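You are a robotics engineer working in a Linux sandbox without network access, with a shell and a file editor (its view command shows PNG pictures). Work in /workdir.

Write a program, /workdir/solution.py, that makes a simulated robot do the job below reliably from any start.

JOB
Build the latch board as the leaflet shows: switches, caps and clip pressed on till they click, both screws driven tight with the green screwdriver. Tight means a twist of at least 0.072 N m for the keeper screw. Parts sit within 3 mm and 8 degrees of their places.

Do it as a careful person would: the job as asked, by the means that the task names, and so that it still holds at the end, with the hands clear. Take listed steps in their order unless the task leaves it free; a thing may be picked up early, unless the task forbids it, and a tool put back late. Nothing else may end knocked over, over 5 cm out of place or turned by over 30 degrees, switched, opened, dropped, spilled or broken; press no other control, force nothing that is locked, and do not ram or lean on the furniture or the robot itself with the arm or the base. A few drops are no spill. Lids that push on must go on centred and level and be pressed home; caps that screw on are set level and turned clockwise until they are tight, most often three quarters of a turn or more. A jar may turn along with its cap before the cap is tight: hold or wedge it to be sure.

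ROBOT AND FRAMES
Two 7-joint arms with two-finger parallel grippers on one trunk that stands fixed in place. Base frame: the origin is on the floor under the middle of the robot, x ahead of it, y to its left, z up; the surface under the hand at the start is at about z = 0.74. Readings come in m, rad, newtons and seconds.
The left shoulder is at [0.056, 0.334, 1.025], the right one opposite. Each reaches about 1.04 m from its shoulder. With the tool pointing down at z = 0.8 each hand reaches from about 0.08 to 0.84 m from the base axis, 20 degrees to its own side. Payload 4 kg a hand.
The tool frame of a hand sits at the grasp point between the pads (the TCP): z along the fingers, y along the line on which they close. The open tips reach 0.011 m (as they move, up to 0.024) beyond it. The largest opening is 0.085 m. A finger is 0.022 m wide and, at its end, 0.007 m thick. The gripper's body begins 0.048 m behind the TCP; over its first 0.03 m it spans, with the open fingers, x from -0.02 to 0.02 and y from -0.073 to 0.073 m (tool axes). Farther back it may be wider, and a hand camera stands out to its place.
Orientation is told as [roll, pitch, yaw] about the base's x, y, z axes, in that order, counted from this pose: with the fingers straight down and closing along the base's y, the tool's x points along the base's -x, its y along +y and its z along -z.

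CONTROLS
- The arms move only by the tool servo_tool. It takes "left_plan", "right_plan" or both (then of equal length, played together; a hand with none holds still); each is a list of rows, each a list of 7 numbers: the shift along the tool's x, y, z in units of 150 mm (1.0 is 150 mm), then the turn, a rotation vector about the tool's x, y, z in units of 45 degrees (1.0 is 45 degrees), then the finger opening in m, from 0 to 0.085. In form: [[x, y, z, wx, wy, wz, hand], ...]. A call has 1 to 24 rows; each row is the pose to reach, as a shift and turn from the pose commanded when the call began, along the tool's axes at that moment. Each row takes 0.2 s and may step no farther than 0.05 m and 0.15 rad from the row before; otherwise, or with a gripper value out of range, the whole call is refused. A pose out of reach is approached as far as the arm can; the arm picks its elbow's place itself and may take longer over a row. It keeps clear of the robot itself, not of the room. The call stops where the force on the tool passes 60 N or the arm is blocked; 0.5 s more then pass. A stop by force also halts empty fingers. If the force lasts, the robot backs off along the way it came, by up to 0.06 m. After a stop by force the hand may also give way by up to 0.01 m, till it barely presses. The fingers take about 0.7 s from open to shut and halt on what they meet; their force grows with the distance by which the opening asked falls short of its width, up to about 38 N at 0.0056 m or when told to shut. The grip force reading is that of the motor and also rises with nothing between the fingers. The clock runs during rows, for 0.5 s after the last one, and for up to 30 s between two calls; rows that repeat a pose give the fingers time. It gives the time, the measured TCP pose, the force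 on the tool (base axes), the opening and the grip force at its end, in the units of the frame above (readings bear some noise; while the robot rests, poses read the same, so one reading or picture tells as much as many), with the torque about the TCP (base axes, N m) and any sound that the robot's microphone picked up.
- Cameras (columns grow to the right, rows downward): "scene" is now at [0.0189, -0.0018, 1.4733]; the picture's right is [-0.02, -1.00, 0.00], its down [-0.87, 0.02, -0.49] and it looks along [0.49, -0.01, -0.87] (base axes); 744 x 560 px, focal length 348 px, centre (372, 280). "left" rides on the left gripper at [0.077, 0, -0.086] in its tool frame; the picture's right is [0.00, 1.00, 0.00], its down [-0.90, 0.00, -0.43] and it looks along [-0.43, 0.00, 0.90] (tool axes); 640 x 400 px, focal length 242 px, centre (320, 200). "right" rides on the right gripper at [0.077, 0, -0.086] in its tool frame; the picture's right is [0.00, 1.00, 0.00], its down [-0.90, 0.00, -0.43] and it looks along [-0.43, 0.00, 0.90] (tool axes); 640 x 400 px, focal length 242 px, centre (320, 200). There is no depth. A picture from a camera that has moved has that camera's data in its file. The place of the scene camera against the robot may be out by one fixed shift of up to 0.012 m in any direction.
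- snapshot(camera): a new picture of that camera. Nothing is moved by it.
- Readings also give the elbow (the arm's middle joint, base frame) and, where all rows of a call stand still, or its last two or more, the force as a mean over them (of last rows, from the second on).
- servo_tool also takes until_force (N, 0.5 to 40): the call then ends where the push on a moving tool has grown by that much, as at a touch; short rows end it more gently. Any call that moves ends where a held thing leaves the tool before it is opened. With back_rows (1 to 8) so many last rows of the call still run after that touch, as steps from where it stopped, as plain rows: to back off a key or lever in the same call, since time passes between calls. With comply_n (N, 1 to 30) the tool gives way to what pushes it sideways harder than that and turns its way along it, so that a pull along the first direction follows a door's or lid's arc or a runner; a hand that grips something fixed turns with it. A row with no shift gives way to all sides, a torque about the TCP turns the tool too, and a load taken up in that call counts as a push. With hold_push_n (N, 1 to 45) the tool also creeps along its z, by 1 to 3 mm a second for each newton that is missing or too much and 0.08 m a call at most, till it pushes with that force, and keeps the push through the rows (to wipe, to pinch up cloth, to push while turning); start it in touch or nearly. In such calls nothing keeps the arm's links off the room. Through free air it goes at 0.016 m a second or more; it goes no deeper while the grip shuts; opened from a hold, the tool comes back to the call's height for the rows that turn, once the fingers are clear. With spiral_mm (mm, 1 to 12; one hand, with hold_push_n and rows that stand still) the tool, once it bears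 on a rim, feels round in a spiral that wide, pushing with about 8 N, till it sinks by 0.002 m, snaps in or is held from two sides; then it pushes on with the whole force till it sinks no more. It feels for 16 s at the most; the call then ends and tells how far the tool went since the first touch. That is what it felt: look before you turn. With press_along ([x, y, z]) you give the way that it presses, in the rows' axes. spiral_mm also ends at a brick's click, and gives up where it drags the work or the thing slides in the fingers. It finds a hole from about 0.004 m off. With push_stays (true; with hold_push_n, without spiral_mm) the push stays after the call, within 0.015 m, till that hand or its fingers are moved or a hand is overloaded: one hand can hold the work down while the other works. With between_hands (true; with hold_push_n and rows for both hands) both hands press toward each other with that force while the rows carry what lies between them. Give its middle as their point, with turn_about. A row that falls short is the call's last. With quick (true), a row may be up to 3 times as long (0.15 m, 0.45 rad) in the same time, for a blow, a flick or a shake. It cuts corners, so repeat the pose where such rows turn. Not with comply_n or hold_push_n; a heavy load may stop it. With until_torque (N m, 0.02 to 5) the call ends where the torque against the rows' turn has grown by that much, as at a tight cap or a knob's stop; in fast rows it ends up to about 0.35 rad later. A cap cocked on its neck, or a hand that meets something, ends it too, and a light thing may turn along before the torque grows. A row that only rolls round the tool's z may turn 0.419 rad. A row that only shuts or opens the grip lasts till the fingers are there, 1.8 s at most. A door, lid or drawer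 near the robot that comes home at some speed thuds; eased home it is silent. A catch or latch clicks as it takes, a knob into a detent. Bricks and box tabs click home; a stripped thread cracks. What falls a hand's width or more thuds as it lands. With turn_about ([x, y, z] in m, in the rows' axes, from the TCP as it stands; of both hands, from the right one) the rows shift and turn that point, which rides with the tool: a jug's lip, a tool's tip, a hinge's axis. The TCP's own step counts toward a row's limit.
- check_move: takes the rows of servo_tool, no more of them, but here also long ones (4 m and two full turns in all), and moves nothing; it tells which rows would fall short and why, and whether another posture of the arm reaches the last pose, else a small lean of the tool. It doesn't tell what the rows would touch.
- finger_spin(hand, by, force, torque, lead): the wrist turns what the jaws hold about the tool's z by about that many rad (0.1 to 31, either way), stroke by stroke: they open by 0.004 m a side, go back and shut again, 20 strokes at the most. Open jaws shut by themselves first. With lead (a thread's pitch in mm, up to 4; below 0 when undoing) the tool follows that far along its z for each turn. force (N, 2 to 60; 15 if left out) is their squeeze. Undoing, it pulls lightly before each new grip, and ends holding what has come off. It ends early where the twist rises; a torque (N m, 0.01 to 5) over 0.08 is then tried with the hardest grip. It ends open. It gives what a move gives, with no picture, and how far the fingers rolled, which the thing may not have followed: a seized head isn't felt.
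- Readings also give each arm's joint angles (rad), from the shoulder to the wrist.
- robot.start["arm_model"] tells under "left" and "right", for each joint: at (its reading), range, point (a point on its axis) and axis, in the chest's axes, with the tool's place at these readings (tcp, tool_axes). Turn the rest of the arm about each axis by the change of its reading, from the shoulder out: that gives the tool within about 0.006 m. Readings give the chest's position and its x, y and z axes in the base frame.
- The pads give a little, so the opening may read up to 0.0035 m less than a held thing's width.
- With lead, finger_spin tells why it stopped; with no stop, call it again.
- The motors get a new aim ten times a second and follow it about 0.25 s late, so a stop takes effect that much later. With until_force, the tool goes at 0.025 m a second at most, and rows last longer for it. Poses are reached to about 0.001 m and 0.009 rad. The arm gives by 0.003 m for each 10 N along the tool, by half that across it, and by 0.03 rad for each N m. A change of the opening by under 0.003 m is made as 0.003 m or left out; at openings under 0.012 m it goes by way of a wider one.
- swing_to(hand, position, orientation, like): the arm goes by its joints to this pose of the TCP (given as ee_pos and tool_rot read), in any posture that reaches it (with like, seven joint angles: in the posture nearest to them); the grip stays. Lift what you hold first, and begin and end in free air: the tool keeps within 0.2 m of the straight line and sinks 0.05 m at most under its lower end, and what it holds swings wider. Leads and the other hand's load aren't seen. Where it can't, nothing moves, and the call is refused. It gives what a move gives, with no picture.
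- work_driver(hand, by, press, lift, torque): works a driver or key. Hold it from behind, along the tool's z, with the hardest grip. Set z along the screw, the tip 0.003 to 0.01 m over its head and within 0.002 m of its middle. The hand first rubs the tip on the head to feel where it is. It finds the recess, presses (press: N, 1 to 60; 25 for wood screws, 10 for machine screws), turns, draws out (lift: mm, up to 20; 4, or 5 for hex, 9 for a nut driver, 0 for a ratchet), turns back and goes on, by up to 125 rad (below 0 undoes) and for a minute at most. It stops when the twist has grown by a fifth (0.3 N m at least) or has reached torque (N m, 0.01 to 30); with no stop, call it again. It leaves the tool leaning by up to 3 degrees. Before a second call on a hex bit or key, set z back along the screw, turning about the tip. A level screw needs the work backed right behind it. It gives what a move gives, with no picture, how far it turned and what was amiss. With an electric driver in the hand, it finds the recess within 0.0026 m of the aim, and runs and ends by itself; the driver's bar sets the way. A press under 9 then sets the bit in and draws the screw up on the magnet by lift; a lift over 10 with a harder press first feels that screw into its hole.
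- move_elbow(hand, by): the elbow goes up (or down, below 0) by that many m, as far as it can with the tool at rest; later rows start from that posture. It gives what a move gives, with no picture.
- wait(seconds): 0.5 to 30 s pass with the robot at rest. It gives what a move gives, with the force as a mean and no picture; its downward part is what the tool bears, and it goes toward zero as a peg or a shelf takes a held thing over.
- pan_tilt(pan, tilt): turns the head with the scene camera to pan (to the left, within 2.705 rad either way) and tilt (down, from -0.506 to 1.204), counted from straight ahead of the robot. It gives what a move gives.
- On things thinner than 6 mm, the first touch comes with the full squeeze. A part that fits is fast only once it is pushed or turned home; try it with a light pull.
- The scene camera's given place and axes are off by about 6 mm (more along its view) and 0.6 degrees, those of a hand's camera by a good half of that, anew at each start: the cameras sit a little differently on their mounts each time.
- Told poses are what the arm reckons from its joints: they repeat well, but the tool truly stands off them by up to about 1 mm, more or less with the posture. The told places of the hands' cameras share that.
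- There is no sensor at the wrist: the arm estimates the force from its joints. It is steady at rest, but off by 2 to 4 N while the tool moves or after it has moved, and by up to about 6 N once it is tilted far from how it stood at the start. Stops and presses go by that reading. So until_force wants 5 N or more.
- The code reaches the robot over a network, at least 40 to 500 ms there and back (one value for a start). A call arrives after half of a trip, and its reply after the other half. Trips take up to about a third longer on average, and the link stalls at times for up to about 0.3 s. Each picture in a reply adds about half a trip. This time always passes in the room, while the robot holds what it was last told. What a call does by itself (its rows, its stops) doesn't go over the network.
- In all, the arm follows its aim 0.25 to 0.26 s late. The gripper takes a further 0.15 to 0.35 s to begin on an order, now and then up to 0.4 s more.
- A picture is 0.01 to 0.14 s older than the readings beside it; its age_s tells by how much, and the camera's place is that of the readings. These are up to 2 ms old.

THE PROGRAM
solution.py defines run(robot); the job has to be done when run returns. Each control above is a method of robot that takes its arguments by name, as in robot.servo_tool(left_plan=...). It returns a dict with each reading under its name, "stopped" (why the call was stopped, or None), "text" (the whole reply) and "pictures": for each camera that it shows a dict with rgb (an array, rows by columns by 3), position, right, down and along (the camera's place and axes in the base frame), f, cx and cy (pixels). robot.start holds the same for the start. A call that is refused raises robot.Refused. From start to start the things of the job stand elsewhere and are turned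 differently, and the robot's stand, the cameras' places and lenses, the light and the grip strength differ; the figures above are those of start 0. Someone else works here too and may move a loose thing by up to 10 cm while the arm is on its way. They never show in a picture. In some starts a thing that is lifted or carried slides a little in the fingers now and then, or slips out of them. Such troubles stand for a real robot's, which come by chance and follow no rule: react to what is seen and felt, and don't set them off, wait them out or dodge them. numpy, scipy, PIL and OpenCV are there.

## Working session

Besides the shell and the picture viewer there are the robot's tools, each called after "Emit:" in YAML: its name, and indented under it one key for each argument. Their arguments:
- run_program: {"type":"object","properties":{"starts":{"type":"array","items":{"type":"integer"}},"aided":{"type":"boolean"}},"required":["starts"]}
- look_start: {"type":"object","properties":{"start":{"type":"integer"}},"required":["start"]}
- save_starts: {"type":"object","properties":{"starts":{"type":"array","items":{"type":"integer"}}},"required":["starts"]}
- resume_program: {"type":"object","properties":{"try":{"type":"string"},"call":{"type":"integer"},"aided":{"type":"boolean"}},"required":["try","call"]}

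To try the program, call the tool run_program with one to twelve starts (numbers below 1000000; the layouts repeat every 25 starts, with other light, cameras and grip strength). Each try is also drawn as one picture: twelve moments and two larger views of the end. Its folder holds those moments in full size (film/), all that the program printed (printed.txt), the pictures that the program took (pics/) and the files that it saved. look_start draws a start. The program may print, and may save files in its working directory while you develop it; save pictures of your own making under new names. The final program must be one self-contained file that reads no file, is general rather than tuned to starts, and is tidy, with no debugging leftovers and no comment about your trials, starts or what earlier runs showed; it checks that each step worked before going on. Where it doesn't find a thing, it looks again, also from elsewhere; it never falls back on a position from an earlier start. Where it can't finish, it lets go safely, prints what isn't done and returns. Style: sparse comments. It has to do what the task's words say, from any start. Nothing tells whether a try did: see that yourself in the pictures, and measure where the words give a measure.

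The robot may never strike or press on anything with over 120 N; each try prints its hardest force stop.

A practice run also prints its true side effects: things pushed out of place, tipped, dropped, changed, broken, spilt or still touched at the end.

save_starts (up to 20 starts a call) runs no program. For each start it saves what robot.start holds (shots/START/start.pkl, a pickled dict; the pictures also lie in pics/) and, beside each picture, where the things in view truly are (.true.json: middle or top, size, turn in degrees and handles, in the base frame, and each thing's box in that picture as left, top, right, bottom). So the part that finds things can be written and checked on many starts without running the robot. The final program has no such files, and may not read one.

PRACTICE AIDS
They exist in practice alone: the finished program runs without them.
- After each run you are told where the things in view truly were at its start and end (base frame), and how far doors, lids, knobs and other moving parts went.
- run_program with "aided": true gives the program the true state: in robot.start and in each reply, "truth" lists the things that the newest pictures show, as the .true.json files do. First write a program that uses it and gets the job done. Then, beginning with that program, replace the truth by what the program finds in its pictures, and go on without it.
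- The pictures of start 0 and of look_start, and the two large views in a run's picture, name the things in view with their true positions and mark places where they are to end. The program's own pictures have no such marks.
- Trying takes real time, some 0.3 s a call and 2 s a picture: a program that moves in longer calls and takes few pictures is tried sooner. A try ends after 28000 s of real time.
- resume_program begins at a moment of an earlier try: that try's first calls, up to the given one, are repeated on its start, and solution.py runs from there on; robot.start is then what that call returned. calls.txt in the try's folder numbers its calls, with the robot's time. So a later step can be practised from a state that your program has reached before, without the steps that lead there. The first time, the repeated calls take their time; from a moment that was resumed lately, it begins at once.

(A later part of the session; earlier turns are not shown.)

```bash
cd /workdir; wc -l src/*.py; cat src/00_head.py src/40_arm.py
```

```text
    61 src/00_head.py
   144 src/10_shapes.py
   125 src/20_fit.py
   128 src/30_models.py
   228 src/40_arm.py
    64 src/50_kinds.py
   271 src/55_seeing.py
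   162 src/60_bench.py
   104 src/62_strays.py
   216 src/65_plan.py
   374 src/70_hands.py
   243 src/80_job.py
   310 src/90_driver.py
  2430 total
"""Builds the latch board: finds the parts, seats them in the leaflet's order and drives the two screws."""
import contextlib
import functools
import itertools

import cv2
import numpy as np
from scipy import ndimage
from scipy.spatial import ConvexHull
from scipy.spatial.transform import Rotation

MM = 0.001
DEG = np.pi / 180
EX, EY, EZ = np.eye(3)


# ---------------------------------------------------------------- poses (4 x 4 matrices)

def pose(p=(0, 0, 0), R=None):
    T = np.eye(4)
    T[:3, 3] = p
    if R is not None:
        T[:3, :3] = R
    return T


def rot(vector):
    return Rotation.from_rotvec(np.asarray(vector, float)).as_matrix()


def rotvec(R):
    return Rotation.from_matrix(R[:3, :3]).as_rotvec()


def turn(axis, angle):
    return pose(R=rot(np.asarray(axis, float) * angle))


def inv(T):
    return pose(-T[:3, :3].T @ T[:3, 3], T[:3, :3].T)


def apply(T, points):
    return np.asarray(points) @ T[:3, :3].T + T[:3, 3]


def shifted(T, d):
    return pose(T[:3, 3] + d, T[:3, :3])


def unit(v):
    v = np.asarray(v, float)
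    return v / np.maximum(np.linalg.norm(v, axis=-1, keepdims=True), 1e-12)


def wrap(angle):
    return (angle + np.pi) % (2 * np.pi) - np.pi


def dist(a, b):
    return float(np.linalg.norm(np.asarray(a) - b))


# ---------------------------------------------------------------- the arms

TABLE = 0.74
UPPER_ARM, FOREARM, HAND = 0.4208, 0.3143, 0.3105
ELBOW_UP = [-0.2, 0.45, -0.75, 1.45, 0.3, 1.45, 2.55]


class Trouble(Exception):
    """A step did not work."""


class Dropped(Trouble):
    """What the hand held has left it."""

    def __init__(self, kind, place):
        super().__init__(f"the {kind.name} slipped out")
        self.kind, self.place = kind, np.r_[place[:2], TABLE]


def facing(yaw, pitch=0.0):
    """Fingers down, then pitched toward the camera's side, then turned about the vertical."""
    return rot(EZ * yaw) @ rot(EY * pitch) @ DOWN


def angle_about(a, b, axis):
    return np.arctan2(np.sum(np.cross(a, b) * axis, -1), np.sum(a * b, -1))


def between(A, B, share):
    return pose(A[:3, 3] + share * (B[:3, 3] - A[:3, 3]), A[:3, :3] @ rot(share * rotvec(inv(A) @ B)))


def line(A, B, step=0.04, swing=0.13):
    n = int(np.ceil(max(dist(A[:3, 3], B[:3, 3]) / step, np.linalg.norm(rotvec(inv(A) @ B)) / swing, 1)))
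    return [between(A, B, (k + 1) / n) for k in range(n)]


class Link:
    """The robot, with its newest readings and the count of the snaps that it has heard."""

    def __init__(self, robot):
        self.robot, self.readings, self.snaps = robot, dict(robot.start), 0

    def call(self, control, **arguments):
        try:
            reply = getattr(self.robot, control)(**arguments)
        except self.robot.Refused as refusal:
            raise Trouble(f"{control} was refused: {refusal}")
        self.readings.update(reply)
        self.snaps += "heard: snap" in reply["text"]
        return reply


class Arm:
    """bound: how far to its own side the middle of its elbow or wrist may go."""

    def __init__(self, link, name, scene):
        self.link, self.name, self.side = link, name, 1 if name == "left" else -1
        joints = link.robot.start["arm_model"][name]["point"]
        self.shoulder = np.array(joints[1]) + link.robot.start["chest position"]
        self.bound = table_end(scene, self.side) - 0.12
        self.mount, self.mat, self.grip = CAMERA, None, WIDE
        self.load, self.width = None, 0.0

    def reading(self, key):
        return np.array(self.link.readings[f"{self.name}_{key}"], float)

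    @property
    def T(self):
        return pose(self.reading("ee_pos"), Rotation.from_euler("xyz", self.reading("tool_rot")).as_matrix() @ DOWN)

    @property
    def opening(self):
        return float(self.reading("opening"))

    @property
    def twist(self):
        return self.side * self.reading("joint angles")[6]

    @property
    def tangled(self):
        """Whether its shoulder or its wrist is bent the other way than `posture` takes it to be."""
        joints = self.reading("joint angles")
        return abs(joints[0]) > 1.9 or abs(joints[2]) > 2.2 or joints[5] < 0.1

    @property
    def wields(self):
        """Whether it holds the screwdriver from behind."""
        return bool(self.load and self.load.kind is SCREWDRIVER and self.load.T[2, 0] > 0.9)

    @property
    def swivel(self):
        """How far the elbow is swung outward from its highest place."""
        top, wrist = self.limbs(self.T, 0)
        u, elbow = unit(wrist), self.reading("elbow") - self.shoulder
        return -self.side * angle_about(top - u * (top @ u), elbow, u)

    def limbs(self, T, swivel):
        """The elbow and the wrist, from the shoulder, at a pose of the tool."""
        wrist = T[..., :3, 3] - HAND * T[..., :3, 2] - self.shoulder
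        d, u = np.linalg.norm(wrist, axis=-1, keepdims=True), unit(wrist)
        up = unit(EZ - u * u[..., 2:])
        bulge = up * np.cos(swivel) + self.side * np.cross(up, u) * np.sin(swivel)
        part = np.clip((d * d + UPPER_ARM ** 2 - FOREARM ** 2) / (2 * d), 0, UPPER_ARM - 1e-6)
        return u * part + bulge * np.sqrt(UPPER_ARM ** 2 - part ** 2), wrist

    def posture(self, T):
        """Distance from shoulder to wrist, and the three wrist angles, with the elbow up and a little out."""
        z, (elbow, wrist) = T[..., :3, 2], self.limbs(T, 20 * DEG)
        forearm = unit(wrist - elbow)
        hinge = unit(np.cross(forearm, z))
        return (np.linalg.norm(wrist, axis=-1), angle_about(unit(np.cross(elbow, wrist)), hinge, forearm),
                np.arccos(np.clip(np.sum(forearm * z, -1), -1, 1)), angle_about(-hinge, T[..., :3, 1], z))

    def strain(self, T):
        """How awkward a pose is: 0 is easy, and from 1 on it counts as out of reach."""
        d, roll, bend, twist = self.posture(T)
        outward = self.side * (T[..., 1, 3] - HAND * T[..., 1, 2]) - self.bound
        return np.max([(d - 0.68) / 0.042, (0.33 - d) / 0.05, (np.abs(roll) - 1.5) / 0.6, (0.7 - bend) / 0.25,
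                       (bend - 1.6) / 0.3, (np.abs(twist) - 2.4) / 0.6, outward / 0.04 + 1, 0 * d], 0)

    def safe_rows(self, poses):
        """Through how many of these poses the elbow stays within bounds, however it drifts on the way."""
        swivel, last = self.swivel, self.T
        for k, T in enumerate(poses):
            swivel += 0.6 * np.linalg.norm(rotvec(inv(last) @ T)) + dist(last[:3, 3], T[:3, 3])
            if self.side * (self.shoulder + self.limbs(T, min(swivel, np.pi / 2))[0])[1] > self.bound:
                return k
            last = T
        return len(poses)

    def spare_elbow(self, poses):
        """Raises the elbow if the next poses could take it out of bounds. Gives how many of them to run now."""
        if self.safe_rows(poses) < min(len(poses), 6) and self.swivel > 10 * DEG:
            rise = (self.shoulder + self.limbs(self.T, 0)[0] - self.reading("elbow"))[2]
            self.check_load(self.link.call("move_elbow", hand=self.name, by=float(rise) + 0.005))
        return min(max(self.safe_rows(poses), 2), len(poses))

    def play(self, poses, grip=None, **options):
        """Runs through the poses. Rows count from the commanded pose, for which the measured one stands in."""
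        self.grip = self.grip if grip is None else float(np.clip(grip, 0, WIDE))
        start, poses, reply = self.T, list(poses), None
        while poses:
            count = 24 if options else self.spare_elbow(poses[:24])
            steps = [inv(start) @ T for T in poses[:count]]
            rows = [[*map(float, S[:3, 3] / 0.15), *map(float, rotvec(S) / (np.pi / 4)), self.grip] for S in steps]
            reply = self.servo(rows, **options)
            if reply["stopped"]:
                break
            start, poses = poses[:count][-1], poses[count:]
        return reply

    def servo(self, rows, **options):
        reply = self.link.call("servo_tool", **{f"{self.name}_plan": rows}, **options)
        self.check_load(reply)
        return reply

    def check_load(self, reply):
        if self.load and ("left the tool" in reply["text"] or self.opening < 0.4 * self.width):
            load, self.load = self.load, None
            raise Dropped(load.kind, apply(self.T @ load.T, load.kind.middle))

    def roll(self, angle):
        angles = np.linspace(0, angle, int(np.ceil(abs(angle) / 0.4)) + 1)
        return self.servo([[0, 0, 0, 0, 0, float(a / (np.pi / 4)), self.grip] for a in [*angles, angle]])

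    def through(self, *stops, grip=None, rest=0, step=0.04, **options):
        """Goes in straight lines from stop to stop."""
        poses = []
        for A, B in zip((self.T,) + stops, stops):
            poses += line(A, B, step) + [B]
        return self.play(poses[:-1] + poses[-1:] * rest, grip, **options)

    def route(self, start, goal, twist=None):
        """A straight way on which the hand rolls the way that the last joint allows."""
        za, zb = start[:3, 2], goal[:3, 2]
        tilt = unit(np.cross(za, zb)) * np.arccos(np.clip(za @ zb, -1, 1))
        roll = angle_about(rot(tilt) @ start[:3, 0], goal[:3, 0], zb)

        def way(roll, n):
            return [pose(start[:3, 3] + s * (goal[:3, 3] - start[:3, 3]), rot(s * tilt) @ start[:3, :3] @ rot(s * roll * EZ))
                    for s in np.arange(n + 1) / n]
        twists = np.unwrap(self.posture(np.array(way(roll, 30)))[3])
        twist = twists[0] if twist is None else twist
        roll -= 2 * np.pi * np.round((twists[-1] + twist + wrap(twists[0] - twist) - twists[0]) / (2 * np.pi))
        n = max(dist(start[:3, 3], goal[:3, 3]) / 0.04, np.hypot(roll, np.linalg.norm(tilt)) / 0.14, 1)
        return way(roll, int(np.ceil(n)))[1:]

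    def is_at(self, goal, within=0.004, degrees=2.5):
        return dist(self.T[:3, 3], goal[:3, 3]) < within and np.linalg.norm(rotvec(inv(self.T) @ goal)) < degrees * DEG

        return self.play([self.T] * 3, opening)

    def rise(self, by, **options):
        return self.through(shifted(self.T, EZ * by), rest=1, **options)

    def feel_down(self, to, force=6):
        """Sinks slowly toward a pose; tells whether it met something on the way."""
        return bool(self.through(to, step=2.5 * MM, rest=1, until_force=force)["stopped"])

    def push(self, force, rows=8, way=-EZ, **options):
        self.play([self.T] * rows, hold_push_n=force, press_along=[float(k) for k in way @ self.T[:3, :3]], **options)

    def push_straight(self, force):
        """The arm gives outward as it bears down, so it aims a little toward its shoulder."""
        self.push(force, way=unit(0.33 * unit((self.shoulder - self.T[:3, 3]) * [1, 1, 0]) - EZ))

    def look(self):
        view = View(self.link.call("snapshot", camera=self.name)["pictures"][self.name], self.T @ self.mount)
        for solid in gripper(self.opening).solids[4:]:
            view.paint(solid, self.T, view.blind)
        view.blind = cv2.dilate(view.blind, np.ones((3, 3), np.uint8))
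        return view

    def calibrate(self, least):
        """Finds where the camera sits on the hand, from the pads at several openings."""
        shots = []
        for opening in (0.055, 0.012, 0.03, WIDE):
            self.play([self.T] * 5, opening)
            picture = self.link.call("snapshot", camera=self.name)["pictures"][self.name]
            shots.append((View(picture, CAMERA), pad_lines(self.opening)))
        mount, found = fit_mount(shots)
        if found < least:
            raise Trouble(f"the {self.name} hand's pads do not show clearly")
        self.mount = mount
```

```bash
cd /workdir; cat src/80_job.py
```

```text
# ---------------------------------------------------------------- seating the parts

class Seat:
    """A part's place on the board. entry: how far above it (mm) the part first meets its posts;
    leeway: how far above it the part may come to a stop and still be on them."""

    def __init__(self, kind, local, entry, leeway, clicks=False):
        self.kind, self.local, self.entry, self.leeway, self.clicks = kind, local, entry * MM, leeway * MM, clicks
        self.regrasps, self.arm, self.hand, self.snapped, self.sunk = 0, None, None, False, 4.5 * MM

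    def places(self, board):
        T = shifted(board @ self.local, EZ * 3.5 * MM * (self.kind is RETURN_SPRING))
        return turned(T, T[:3, 3], 0 if self.kind is KEEPER_SCREW else self.kind.rests[0][1])


def leaflet():
    switches = (BLACK_SWITCH, -58), (RED_SWITCH, 0), (GREY_SWITCH, 58)
    return ([Seat(kind, at(x, 30), 6.6, 3.5, True) for kind, x in switches]
            + [Seat(CAM_LEVER, at(x, y), 15, 2.5) for x, y in POSTS[:2]] + [Seat(LATCH_SLIDE, at(0, -30), 15, 2.5)]
            + [Seat(PUSH_CAP, at(x, y, 9), 6, 3.5, True) for x, y in POSTS]
            + [Seat(WIRE_CLIP, at(72, 0), 5, 3, True), Seat(RETURN_SPRING, at(84, -30, 4.9), 4, 3)]
            + [Seat(KEEPER_BAR, BAR_SEAT, 0, 3)] + [Seat(KEEPER_SCREW, at(x, 30, 24), 11, 1.5) for x in (-94, 94)])


PROBES = [(0, 0), (1.3, 0), (-1.3, 0), (0.7, 1.2), (0.7, -1.2), (2.6, 0), (-0.7, 1.2), (-0.7, -1.2), (-2.6, 0)]


class Fitter(Hands):
    """Puts the parts on the board."""

    def __init__(self, robot):
        super().__init__(robot)
        self.seats = leaflet()

    def hover(self, arm, seat, local):
        """Brings the held part over its seat and measures both. Gives the view and the hand's pose at the seat."""
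        self.travel(arm, shifted(self.bench.board @ local @ inv(arm.load.T), EZ * (seat.entry + 6 * MM)))
        view = arm.look()
        if seat.kind is not RETURN_SPRING and not self.measure_hold(arm, view) and seat.regrasps < 3:
            seat.regrasps += 1
            raise Trouble(f"the {seat.kind.name} slid in the fingers")
        self.measure_board([view], (self.bench.board @ local)[:3, 3], [(seat.kind.shape, arm.T @ arm.load.T)])
        return view, self.bench.board @ local @ inv(arm.load.T)

    def find_bar(self, view, others=()):
        """Where the loose bar lies on the board, beginning from the line that its colour draws."""
        P = self.bench.board @ BAR_SEAT
        pixels = np.argwhere(tinted(view, "yellow") & (view.blind == 0))[:, ::-1]
        x, y, _ = apply(inv(P), view.ground(pixels, P[2, 3] + 0.007)).T
        near = (np.abs(x) < 0.08) & (np.abs(y) < 0.04)
        if near.sum() > 200 and np.ptp(x[near]) > 0.06:
            slope, offset = np.polyfit(x[near], y[near], 1)
            P = P @ pose(EY * offset, rot(EZ * slope))
        T, found = fit(BAR, P, [view], slack([0.1, 2, 0.5], [1, 0.3, 1.5]), P[:3, :3], others)
        return lengthwise(view, KEEPER_BAR, T, others), found

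    def drag_bar(self, arm, start, goal):
        """Pinches the bar with the hand at one pose, and draws it to another."""
        self.travel(arm, shifted(start, EZ * 0.025), 0.024)
        arm.feel_down(start)
        arm.play([arm.T] * 4, 0.0)
        up = shifted(arm.T, EZ * 2 * MM)
        arm.through(up, shifted(goal, EZ * (up - goal)[2, 3]), goal, step=2 * MM, rest=1, until_force=10)

    def align_bar(self, seat):
        """Swings the bar back over its posts if it has shifted."""
        views, holes = [], np.outer([-1, 1], EX * 0.094)
        for _ in range(4):
            P = self.bench.board @ BAR_SEAT
            views.append(self.inspect(P[:3, 3], 0.19, views[-1:]))
            self.measure_board(views[-1:], P[:3, 3])
            P, (T, found) = self.bench.board @ BAR_SEAT, self.find_bar(views[-1])
            if found > 0.35 and np.linalg.norm((apply(T, holes) - apply(P, holes))[:, :2], axis=1).max() < 3 * MM:
                return
            if found > 0.35:
                self.drag_bar(seat.arm, T @ inv(BAR_SEAT) @ seat.hand, self.bench.board @ seat.hand)
                self.let_go(seat.arm)
        raise Trouble("the keeper bar would not line up with its posts")

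    def riding(self, views, others=()):
        """The board's pose if each view shows it tilted on the rim of its fixture, else None."""
        board, others, fits = self.bench.board, list(others) + self.on_board(), []
        for view in views:
            starts = [board @ at(*step) for step in ((0, 0, 0), (4, 0, 2), (-4, 0, 2), (0, 4, 2), (0, -4, 2))]
            fits.append(max((fit(BOARD, T, [view], slack(2, [2, 1, 1]), board[:3, :3], others, (8, 6, 4, 3, 2, 1.5))
                             for T in starts), key=lambda f: f[1]))
        tilted = all(np.abs(T[2, :2]) @ np.ptp(BOARD.corners, axis=0)[:2] > 3.3 * MM for T, _ in fits)
        T, found = max(fits, key=lambda f: f[1])
        return T if tilted and found > 0.35 else None

    def settle_board(self):
        """Draws the board back into its fixture, by the bar, if it has ridden up."""
        seat, middle = self.seats[-3], self.bench.fixture[:3, 3]
        for _ in range(5):
            views = [self.inspect(middle, 0.2)]
            views.append(self.inspect(middle, 0.2, views))
            T = self.riding(views)
            if T is None:
                return self.measure_board(views, middle)
            self.bench.board = fit(FIXTURE, self.bench.fixture, views, slack([2, 2, 0.1], [0.01, 0.01, 0.5]),
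                                   others=[(BOARD, T)])[0] @ BED
            self.drag_bar(seat.arm, T @ seat.hand, self.bench.board @ seat.hand)
            if (seat.arm.T - self.bench.board @ seat.hand)[2, 3] > 1.5 * MM:
                seat.arm.push(8, 3, spiral_mm=3)
            self.let_go(seat.arm)
        raise Trouble("the board would not go back into its fixture")

    def thread_bar(self, arm, seat, view, T):
        """Feels a screw into the loose bar's hole and draws the bar over the post. Gives the corrected seat pose."""
        board = self.bench.board
        mouth = apply(board, seat.local[:3, 3] - EZ * 5 * MM)
        screw = [(SCREW, arm.T @ arm.load.T)]
        bar, _ = fit(BAR, board @ BAR_SEAT, [view], slack([2, 2, 0.2], [0.05, 0.05, 1]), about=mouth, others=screw,
                     reaches=(10, 8, 6, 4, 3, 2, 1.5))
        bar = lengthwise(view, KEEPER_BAR, bar, screw)
        aside = (apply(bar @ inv(board @ BAR_SEAT), mouth) - mouth) * [1, 1, 0]
        ahead, across = unit(T[:3, 2] * [1, 1, 0]), T[:3, 1]
        for a, b in PROBES:
            P = shifted(T, (a * ahead + b * across) * MM)
            arm.through(shifted(arm.T, EZ * max(P[2, 3] + 0.014 - arm.T[2, 3], 0)), shifted(P, aside + EZ * 0.014), rest=1)
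            arm.feel_down(shifted(P, aside + EZ * 0.005), 5)
            if arm.T[2, 3] - P[2, 3] < 0.007:
                arm.through(shifted(P, EZ * 0.006), step=2 * MM, rest=1)
                return P
        raise Trouble("the screw did not find the bar's hole")

    def insert(self, arm, seat, goal):
        """Lowers the held part onto its posts. Tells whether it snapped home."""
        kind, local, snaps = seat.kind, inv(self.bench.board) @ goal, self.link.snaps
        for _ in range(3):
            view, T = self.hover(arm, seat, local)
            if kind is KEEPER_SCREW:
                T = self.thread_bar(arm, seat, view, T)
            else:
                arm.through(shifted(T, EZ * (seat.entry + 2 * MM)), rest=1)
            if arm.feel_down(shifted(T, -EZ * (0 if kind is RETURN_SPRING else 2 * MM))) and kind is RETURN_SPRING:
                arm.rise(MM)
            if kind is KEEPER_SCREW or arm.T[2, 3] - T[2, 3] > seat.leeway and self.link.snaps == snaps and seat.entry:
                arm.push(5 if kind is KEEPER_SCREW else 10, 3, spiral_mm=3)
            if self.link.snaps > snaps:
                return True
            if arm.T[2, 3] - T[2, 3] < max(seat.leeway, 0.35 * seat.entry * (kind is not KEEPER_SCREW)):
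                if seat.clicks and kind.shape is not SWITCH:
                    arm.push_straight(30)
                    arm.rise(MM)
                return self.link.snaps > snaps
            arm.rise(seat.entry + 0.008)
        raise Trouble(f"the {kind.name} would not go onto its seat")

    def touch(self, arm, seat, R):
        """Sets the shut fingertips on a part; tells how far above its seated top they come to rest."""
        top = apply(self.bench.board @ seat.local, EZ * seat.kind.shape.corners[:, 2].max())
        tips = np.vstack([gripper(0).solids[k].rings[-1] for k in (5, 9)]) @ R.T
        T = pose(top - tips[tips[:, 2] < tips[:, 2].min() + 0.5 * MM].mean(0), R)
        if not arm.is_at(T, 0.06, 35):
            self.travel(arm, shifted(T, EZ * 0.025), 0.0)
        arm.through(shifted(T, EZ * 0.025), rest=2, grip=0.0)
        arm.through(shifted(T, EZ * 0.008), rest=2)
        arm.feel_down(shifted(T, -EZ * 3 * MM))
        return arm.T[2, 3] - T[2, 3]

    def press(self, seat):
        """Presses a part home till it snaps; tells whether it no longer stands proud."""
        arm, snaps = seat.arm, self.link.snaps
        for forces in ((30, 38, 45), (45,), (45,)):
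            self.verify(self.look(arm), seat)
            high = self.touch(arm, seat, (self.bench.board @ seat.hand)[:3, :3])
            for force in forces:
                if high > -2 * MM and self.link.snaps == snaps:
                    arm.push_straight(force)
            seat.snapped = self.link.snaps > snaps
            arm.through(shifted(arm.T, EZ * 0.04), rest=1, grip=0.035)
            if seat.snapped or high < 0.4 * MM:
                return True
        return False

    def bed(self, seat):
        """Rubs the spring to and fro till it lies flat in its pocket; tells whether it does."""
        arm, R = seat.arm, (self.bench.board @ seat.hand)[:3, :3]
        R, along = rot(np.cross(R[:, 2], -EZ)) @ R, self.bench.board[:3, 0]
        for reach in (2, 3.5, 5, 0):
            high = self.touch(arm, seat, R)
            if high > 1.5 * MM and reach:
                rub = [shifted(arm.T, along * reach * MM * np.sin(a)) for a in np.linspace(0, 2 * np.pi, 17)]
                arm.play(rub, hold_push_n=7)
            arm.through(shifted(arm.T, EZ * 0.035), rest=1, grip=0.035)
            if high < 1.5 * MM:
                return True
        return False

    def verify(self, view, seat):
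        """The pose in which the part shows at its seat; None if it does not show there."""
        kind, P, others = seat.kind, self.bench.board @ seat.local, self.on_board(seat.local)
        self.measure_board([view], P[:3, 3], [(kind.shape, P)])
        P = self.bench.board @ seat.local
        if kind is KEEPER_BAR:
            T, found = self.find_bar(view, others)
            return T if found > 0.35 and looks_like(view, kind, T) else None
        T, found = fit_from([(0, 0, 3), (0, 0, 6)], kind.shape, P, [view], slack([1.5, 1.5, 0.5], [1, 1, 2]), P[:3, :3],
                            unit(P[:3, 3] - view.eye), others)
        if looks_like(view, kind, P if kind in SHINY else T) and found > 0.25:
            return P if kind in SHINY else T
        return None

    def sits(self, seat, T):
        P, middle = self.bench.board @ seat.local, seat.kind.middle
        return T is not None and dist(apply(T, middle), apply(P, middle)) < 2.5 * MM

    def check(self, seat):
        """Looks at a seat, from elsewhere too unless the part shows to sit there. Gives its pose or None."""
        views = [self.look(seat.arm)]
        poses = [self.verify(views[0], seat)]
        while len(views) < 3 and not self.sits(seat, poses[-1]):
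            views.append(self.inspect((self.bench.board @ seat.local)[:3, 3], 0.15 + 0.4 * seat.kind.radius, views))
            poses.append(self.verify(views[-1], seat))
        return next((T for T in poses[::-1] if T is not None), None)

    def install(self, seat):
        kind = seat.kind
        if seat.hand is None:
            if kind is KEEPER_SCREW:
                self.align_bar(self.seats[-3])
            transfer = self.take(kind, seat.places(self.bench.board))
            seat.snapped = self.insert(transfer.arm, seat, transfer.goal)
            seat.arm, seat.hand = transfer.arm, inv(self.bench.board) @ transfer.arm.T
            self.let_go(transfer.arm, 0.035)
        proud = seat.clicks and not seat.snapped and not self.press(seat)
        propped = kind is RETURN_SPRING and not self.bed(seat)
        T = seat.places(self.bench.board)[0] if propped else self.check(seat)
        P = self.bench.board @ seat.local
        if proud or not (seat.snapped or self.sits(seat, T)):
            hand, seat.hand = seat.hand, None
            self.tumbled.add(kind)
            if T is not None:
                self.bench.loose.append(Part(kind, 0, T, 1))
            if T is not None or self.retrieve(kind, P[:3, 3], [P]):
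                raise Trouble(f"the {kind.name} was not on its seat")
            seat.hand = hand
            print(f"the {kind.name} went onto its seat, but does not show clearly there")
        self.bench.failed = []
        self.bench.seated.append((kind.shape, seat.local))
```

```bash
cd /workdir; cat src/70_hands.py
```

```text
# ---------------------------------------------------------------- going about the bench

SAFE = 0.79
SURVEY_HEIGHT = 0.904
SLIDES = [(3, 0, 0), (-3, 0, 0), (0, 0, 3), (0, 0, -3), (3, 0, 3), (-3, 0, -3)]


class Hands:
    """Moves the two arms over the bench, one at a time, and finds, takes and lays down loose parts."""

    def __init__(self, robot):
        self.link, self.bench = Link(robot), Bench()
        scene = View(self.link.call("snapshot", camera="scene")["pictures"]["scene"])
        self.arms = [Arm(self.link, name, scene) for name in ("left", "right")]
        self.tumbled, self.surveys, self.fumbles, self.pending = set(), 0, 0, None

    def other(self, arm):
        return self.arms[arm is self.arms[0]]

    def way(self, arm, goal, opening):
        """The easiest way up, across and down to a pose."""
        relief = self.bench.relief() if self.bench.board is not None else None
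        load = apply(arm.load.T, arm.load.kind.shape.points[::5]) if arm.load else np.zeros((0, 3))
        body = np.vstack([gripper(opening).corners, load])

        def lifted(T):
            return shifted(T, EZ * max(0, SAFE - apply(T, body)[:, 2].min()))

        def cost(poses):
            strain = np.maximum(arm.strain(np.array(poses)) - max(0.8, *arm.strain(np.array([start, end]))), 0).max()
            room = min(relief.room(T, opening, load) for T in poses) if relief else 1
            return len(poses) + 200 * strain + 20000 * max(0.006 - room, 0)
        start, end = lifted(arm.T), lifted(goal)
        poses = [lifted(T) for T in arm.route(start, end, arm.twist)]
        if cost(poses) > len(poses) + 10:
            middle = np.clip((start[:3, 3] + end[:3, 3]) / 2, [0.42, -0.3, 0.84], [0.55, 0.3, 1])
            stops = [pose(middle + [0, y * arm.side, 0], facing(yaw * DEG)) for y in (0, 0.1) for yaw in range(0, 360, 45)]
            poses = min([poses] + [[lifted(T) for T in arm.route(start, stop, arm.twist) + arm.route(stop, end)] for stop in stops],
                        key=cost)
        stops = [arm.T, start] + poses + [end, goal, goal]
        return [T for A, B in zip(stops, stops[1:]) for T in line(A, B, 0.046, 0.146)]

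    def travel(self, arm, goal, grip=None, alone=True, within=0.004):
        if alone:
            self.park(self.other(arm))
        if not arm.load and grip is not None and abs(grip - arm.grip) > 0.003 and arm.T[2, 3] < SAFE:
            arm.rise(SAFE - arm.T[2, 3])
        for attempt in range(2):
            if attempt or arm.tangled:
                self.regroup(arm)
            reply = arm.play(self.way(arm, goal, arm.opening if grip is None else max(grip, arm.opening)), grip)
            if arm.is_at(goal, within):
                return
        raise Trouble(f"the {arm.name} hand did not arrive: {reply['stopped'] or 'out of reach'}")

    def regroup(self, arm):
        """Swings an arm into its usual posture."""
        x, y, z = arm.T[:3, 3]
        arm.through(pose([min(x, 0.7), y, max(z, 0.85)], arm.T[:3, :3]))
        for stop, end in itertools.product(([min(x, 0.55), y, 0.95], [0.55, 0.3 * arm.side, 1.05]), (0.48, 0.62)):
            arm.through(pose(stop, arm.T[:3, :3]))
            try:
                reply = self.link.call("swing_to", hand=arm.name, position=[end, 0.3 * arm.side, 1.02], orientation=[0, 0, 0],
                                       like=ELBOW_UP)
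            except Trouble:
                continue
            return arm.check_load(reply)

    def park(self, arm):
        place = np.array([0.33, 0.45 * arm.side, 0.95])
        if dist(arm.T[:3, 3], place) > 0.03:
            self.travel(arm, pose(place, facing(60 * DEG * arm.side)), alone=False, within=0.03)

    def look(self, arm):
        return classify(arm.look(), arm.mat)

    def survey(self):
        """Looks the whole table over, from other places each time."""
        views, shift, yaw = [], (0, 0.05, -0.04)[self.surveys % 3], (0, 90, -60)[self.surveys % 3] * DEG
        self.surveys += 1
        for arm in self.arms:
            own = []
            for x, y in ((0.41, 0.36), (0.56, 0.36), (0.70, 0.36), (0.70, 0.12), (0.56, 0.12), (0.41, 0.12)):
                R = rot(EY * -8 * DEG * (x > 0.6)) @ facing(yaw * arm.side)
                place = [min(x - 0.06 * (1 - np.cos(yaw)), 0.7), (y + shift - 0.05 * np.sin(yaw)) * arm.side, SURVEY_HEIGHT]
                self.travel(arm, pose(place, R), WIDE, within=0.04)
                if arm.mount is CAMERA:
                    arm.calibrate(0.75 - 0.08 * self.surveys)
                own.append(arm.look())
            arm.mat = np.median([mat_colour(view) for view in own], 0)
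            views += [classify(view, arm.mat) for view in own]
        self.bench.chart(views, self.tumbled)

    def inspect(self, place, distance, avoid=(), slant=0.13):
        """A view of a place from this far off, facing another way than the views to avoid."""
        relief, options = self.bench.relief(), []
        for arm, yaw, pitch in itertools.product(self.arms, range(0, 360, 30), (0, -15, 15, -30, 30, -45)):
            R = facing(yaw * DEG, pitch * DEG)
            T = pose(place - R @ [CAMERA[0, 3] - slant * distance, 0, CAMERA[2, 3] + distance], R)
            if arm.strain(T) < 0.9:
                alike = sum(max((T @ CAMERA)[:3, 0] @ view.T[:3, 0], 0) ** 2 for view in avoid)
                options.append(((pitch / 25) ** 2 + arm.strain(T) + np.linalg.norm(T - arm.T) * 0.4 + 4 * alike, arm, T))
        for _, arm, T in sorted(options, key=lambda o: o[0]):
            if relief.room(T, WIDE) > 0.012:
                self.travel(arm, T, WIDE, within=0.02)
                return self.look(arm)
        raise Trouble("a place could not be looked at")

    def on_board(self, but=None):
        return [(shape, self.bench.board @ local) for shape, local in self.bench.seated if local is not but]

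    def measure_board(self, views, about, others=()):
        """Follows the board, which lies loose in its fixture. Gives the share of its edges that were found."""
        board, fits = self.bench.board, []
        for x, y in ((0, 0), (2, 0), (-2, 0), (0, 2), (0, -2)):
            if not fits or fits[0][1] < 0.45:
                T, found = fit(BOARD, board @ at(x, y), views, slack([1.5, 1.5, 0.3], [0.02, 0.02, 0.5]),
                               others=list(others) + self.on_board(), about=about)
                fits.append((T, found - 0.05 * bool(fits)))
        T, found = max(fits, key=lambda f: f[1])
        if found > 0.3:
            self.bench.board = T
        return found

    def note(self, view, kind, near=None, within=1.0):
        kinds = SHINY if kind in SHINY else (kind,)
        self.bench.take_in([p for k in kinds for p in self.bench.spot(view, k, near, within, k in self.tumbled)])

    def known(self, kind):
        return [part for part in self.bench.loose if part.kind is kind]

    def search(self, kind, place, distances):
        """Looks round a place till one more part of this kind is known; tells whether it came to that."""
        count, views = len(self.known(kind)), []
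        for distance in distances:
            with contextlib.suppress(Trouble):
                views.append(self.inspect(place, distance, views))
                self.note(views[-1], kind)
            if len(self.known(kind)) > count:
                return True
        return False

    def find(self, kind, near):
        """The loose parts of this kind, the surest and nearest to a place first. If none is known, it is searched for."""
        for afresh in (False, True):
            if afresh and not self.known(kind):
                self.survey()
            for place in self.bench.unexplained(kind)[:4]:
                if not self.known(kind):
                    self.search(kind, place, (0.16 + kind.radius,) * 2)
        if not self.known(kind):
            self.fish(kind, self.bench.board[:3, 3])
        if not self.known(kind):
            raise Trouble(f"no {kind.name} was found")
        return sorted(self.known(kind), key=lambda part: dist(part.place, near) + 10 * max(0.76 - part.score, 0))

    def lose(self, part):
        """Gives up where a part was thought to lie, and looks for it nearby."""
        self.bench.loose = [p for p in self.bench.loose if p is not part]
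        self.search(part.kind, part.place, (0.26, 0.2, 0.26))

    def approach(self, part, transfer, trust):
        """Looks at the part from just before the grasp; gives it if it lies as the plan took it to.

        trust: how much that reading is favoured over a fresh one.
        """
        arm, relief, poses = transfer.arm, self.bench.relief(), []
        for aside in (-0.025, -0.012, 0, 0.015):
            T = transfer.tool @ pose([aside, 0, -0.04])
            up = max(0.005 - relief.room(T, transfer.opening), 0)
            poses.append((max(arm.strain(shifted(T, EZ * up)), 0.9) + 10 * up + aside, shifted(T, EZ * up)))
        self.travel(arm, min(poses, key=lambda p: p[0])[1], transfer.opening, within=0.015)
        view, kind = self.look(arm), part.kind
        self.bench.loose.remove(part)
        others = len(self.known(kind))
        self.note(view, kind, part.place, 0.13)
        seen = [p for p in self.bench.loose if p.kind is kind and dist(p.place, part.place) < 0.025]
        tracked = faced(view, track(view, part)) if kind in self.tumbled else track(view, part)
        rivals = [p for p in self.bench.loose if p.kind in SHINY and self.bench.clash(p, tracked)] if kind in SHINY else []
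        if tracked.score > max([CREDIBLE] + [p.score - trust for p in seen + rivals]):
            self.bench.take_in([tracked])
            seen = [tracked]
        if len(self.known(kind)) == others and not seen:
            self.bench.failed.append(transfer.tool)
            self.lose(part)
        if not seen:
            return None
        seen = min(seen, key=lambda p: dist(p.place, part.place))
        seen.T, planned = lengthwise(view, kind, seen.T), transfer.tool
        transfer.start = min(turned(seen.T, seen.place, kind.rests[seen.rest][1]),
                             key=lambda T: np.linalg.norm(rotvec(inv(T) @ transfer.start)))
        if not kind.rests[seen.rest][1]:
            transfer.start = pose(transfer.start[:3, 3], (planned @ turn(EX, -transfer.roll) @ inv(transfer.G))[:3, :3])
        room = self.bench.relief(seen).room(transfer.tool, transfer.opening)
        same = dist(planned[:3, 3], transfer.tool[:3, 3]) < 0.008 and np.linalg.norm(rotvec(inv(planned) @ transfer.tool)) < 0.2
        return seen if same and seen.rest == part.rest and room > -1.5 * MM and arm.strain(transfer.tool) < 1.1 else None

    def pick(self, part, transfer):
        arm, grip, T = transfer.arm, transfer.grip, transfer.tool
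        arm.through(shifted(T, EZ * max(arm.T[2, 3] - T[2, 3], 0.02)), shifted(T, EZ * 0.018), shifted(T, EZ * 0.005), rest=1)
        touched = arm.feel_down(shifted(T, -EZ * 5 * MM))
        level = apply(arm.T, gripper(arm.opening).corners)[:, 2].min() - TABLE
        if level > apply(T, gripper(arm.opening).corners)[:, 2].min() - TABLE + 2.5 * MM:
            raise Trouble(f"the fingers met something beside the {part.kind.name}")
        level *= touched and abs(level) < 2 * MM
        arm.play([shifted(arm.T, EZ * (T[2, 3] + level - arm.T[2, 3]))] * 4, 0.0)
        if not -3.5 * MM < arm.opening - grip.width < 4 * MM:
            arm.set_grip(transfer.opening)
            raise Trouble(f"the fingers did not close on the {part.kind.name} as they should")
        self.bench.loose.remove(part)
        held = inv(arm.T) @ shifted(transfer.start, EZ * level)
        pinch, axis = apply(held, grip.point), held[:3, :3] @ grip.axis
        square = rot(np.cross(axis, EY * np.sign(axis[1])))
        arm.load = Part(part.kind, part.rest, pose(pinch * [1, 0, 1], square) @ pose(-pinch) @ held, part.score)
        arm.width = arm.opening
        arm.rise(0.05)

    def measure_hold(self, arm, view):
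        """Finds the held part in the hand's own picture; tells whether it sits about as it was taken."""
        load, R = arm.load, arm.T[:3, :3]
        freedom = slack([2, 1, 1], [0.3, 1, 0.3]) if load.kind is SCREWDRIVER else slack([1, 1.5, 0.4], [0.3, 0.7, 1])
        before, sight = load.place, unit(load.place - CAMERA[:3, 3])
        T, found = fit_from(SLIDES, load.kind.shape, arm.T @ load.T, [view], freedom, R, R @ sight)
        load.T = inv(arm.T) @ lengthwise(view, load.kind, T)
        return abs(np.cross(load.place - before, sight)[1]) < 1.5 * MM and found > 0.18 and arm.opening > arm.width - 1.2 * MM

    def let_go(self, arm, lift=0.04, by=RELEASE):
        arm.load = None
        arm.set_grip(arm.opening + by)
        if arm.opening > arm.grip + 0.6 * MM:  # the fingers have come down on something wider
            arm.set_grip(arm.opening + RELEASE)
        arm.rise(lift)

    def lay_down(self, arm, goal, rest, release=RELEASE):
        """Lays the held part on the table, as near to this pose as its hold allows."""
        load = arm.load
        T = above_table(goal @ inv(load.T), arm.opening)
        self.travel(arm, shifted(T, EZ * 0.008))
        if arm.feel_down(shifted(T, -EZ * 4 * MM)):
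            arm.rise(0.5 * MM)
        self.let_go(arm, by=release)
        self.bench.loose.append(Part(load.kind, rest, goal, load.score))

    def fish(self, kind, place, also=()):
        """Lifts a part that lies anyhow near a place onto a free spot; tells whether it found one there."""
        for within, distance in ((0.13, 0.22), (0.02 + kind.radius, 0.14 + 0.6 * kind.radius)):
            views = []
            for _ in range(4):
                views.append(self.inspect(place, distance, views, 0.5))
            self.measure_board(views, self.bench.board[:3, 3], [(kind.shape, T) for T in also])
            stray = Stray(self.bench, kind, views, also)
            hull = stray.hull(place, within)
            if hull is None:
                return False
            place = hull.mean(0)
        P = stray.pose(hull)
        pinch = plan_pinch(self.bench, self.arms, kind, P)
        if pinch is None:
            raise Trouble(f"the {kind.name} lies where no grasp reaches it")
        arm, T, opening = pinch
        self.bench.failed.append(T)
        self.travel(arm, shifted(T, EZ * 0.03), opening)
        if arm.feel_down(T):
            arm.rise(0.5 * MM)
        arm.play([arm.T] * 4, 0.0)
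        if arm.opening < 2.5 * MM:
            arm.set_grip(opening)
            raise Trouble(f"the fingers missed the {kind.name}")
        self.bench.sweep(kind.shape, P)
        flat = kind.lying(0, *apply(P, kind.middle)[:2], np.arctan2(P[1, 0], P[0, 0]))
        flat = shifted(flat, EZ * (apply(P, kind.shape.corners)[:, 2].min() - TABLE - MM))
        arm.load, arm.width = Part(kind, 0, inv(arm.T) @ flat, 0), arm.opening
        arm.through(shifted(arm.T, EZ * 0.02), shifted(arm.T, EZ * 0.05), step=0.005)
        self.set_aside(arm)
        return True

    def retrieve(self, kind, place, also=(), tries=4):
        """Gets a part that went astray near a place back onto the table; tells whether it was found."""
        self.tumbled.add(kind)
        self.pending = functools.partial(self.retrieve, kind, place, also, tries - 1) if tries > 1 else None
        found = self.search(kind, place, (0.26, 0.2)) or self.fish(kind, place, also)
        self.pending = None
        return found

    def dislodge(self, part):
        """Fishes up a part that does not lie as it seems to."""
        self.bench.forget(part)
        if not self.fish(part.kind, part.place):
            raise Trouble(f"the {part.kind.name} does not show where it seemed to lie")

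    def shove(self, part, seats):
        """Frees a part that no planned grasp reaches."""
        stroke = plan_shove(self.bench, self.arms, part, seats)
        if stroke is None:
            return self.dislodge(part)
        arm, poses = stroke
        self.travel(arm, shifted(poses[0], EZ * 0.012), 0.0)
        if not arm.feel_down(poses[0]):
            arm.play(poses[1:] + poses[-1:], until_force=12)
        arm.through(shifted(arm.T, EZ * 0.03 - 0.1 * (poses[-1] - poses[0])[:3, 3]))
        self.lose(part)

    def take(self, kind, seats, last=None):
        """Gets a part of this kind into a hand, held so that it can go to one of the seats. Gives the transfer."""
        rechecked, misses = False, 0
        for _ in range(14):
            parts = self.find(kind, seats[0][:3, 3])
            plans = ((part, plan(self.bench, self.arms, part, seats, last)) for part in parts)
            part, transfer = next((p for p in plans if p[1]), (parts[0], None))
            if misses > 4 or self.fumbles > 1:
                misses = self.fumbles = 0
                self.dislodge(part)
                continue
            if transfer is None:
                if rechecked:
                    self.shove(part, seats)
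                else:
                    self.lose(part)
                rechecked = True
                continue
            try:
                part = self.approach(part, transfer, 0.06 * misses - 0.03)
                misses = misses + 1 if part is None else 0
                if part is None:
                    continue
                self.pick(part, transfer)
            except Dropped:
                raise
            except Trouble:
                self.bench.failed.append(transfer.tool)
                self.fumbles += 1
                raise
            self.fumbles = 0
            if transfer.rest == SEAT:
                return transfer
            if kind not in SHINY:
                self.measure_hold(transfer.arm, transfer.arm.look())
            self.lay_down(transfer.arm, transfer.goal, transfer.rest)
        raise Trouble(f"the {kind.name} could not be taken")

    def set_aside(self, arm):
        """Lays the held part on a free spot, and looks how it has come to lie."""
        load, spot = arm.load, self.bench.free_spot(arm.load.kind)
        goals = [load.kind.lying(load.rest, *spot[:2], yaw * DEG) for yaw in range(0, 360, 15)]
        self.lay_down(arm, min(goals, key=lambda P: arm.strain(P @ inv(load.T))), load.rest, 0.02)
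        self.tumbled.add(load.kind)
        self.lose(self.bench.loose[-1])

    def recover(self, trouble=None):
        """Gets the hands clear after a trouble, and looks for what fell."""
        if isinstance(trouble, Dropped):
            self.pending = functools.partial(self.retrieve, trouble.kind, trouble.place)
        for arm in self.arms:
            if arm.T[2, 3] < SAFE:
                arm.rise(0.03)
            if arm.load and not arm.wields:
                self.set_aside(arm)
        if self.pending:
            self.pending()

    def insist(self, step, *arguments, tries=12):
        """Does a step, and again after each trouble."""
        trouble = None
        for _ in range(tries):
            try:
                if trouble:
                    self.recover(trouble)
                return step(*arguments)
            except Exception as new:  # a misread picture may also end in a numerical error
                trouble = new
                print(f"trouble: {trouble}")
        raise Trouble(trouble)
```

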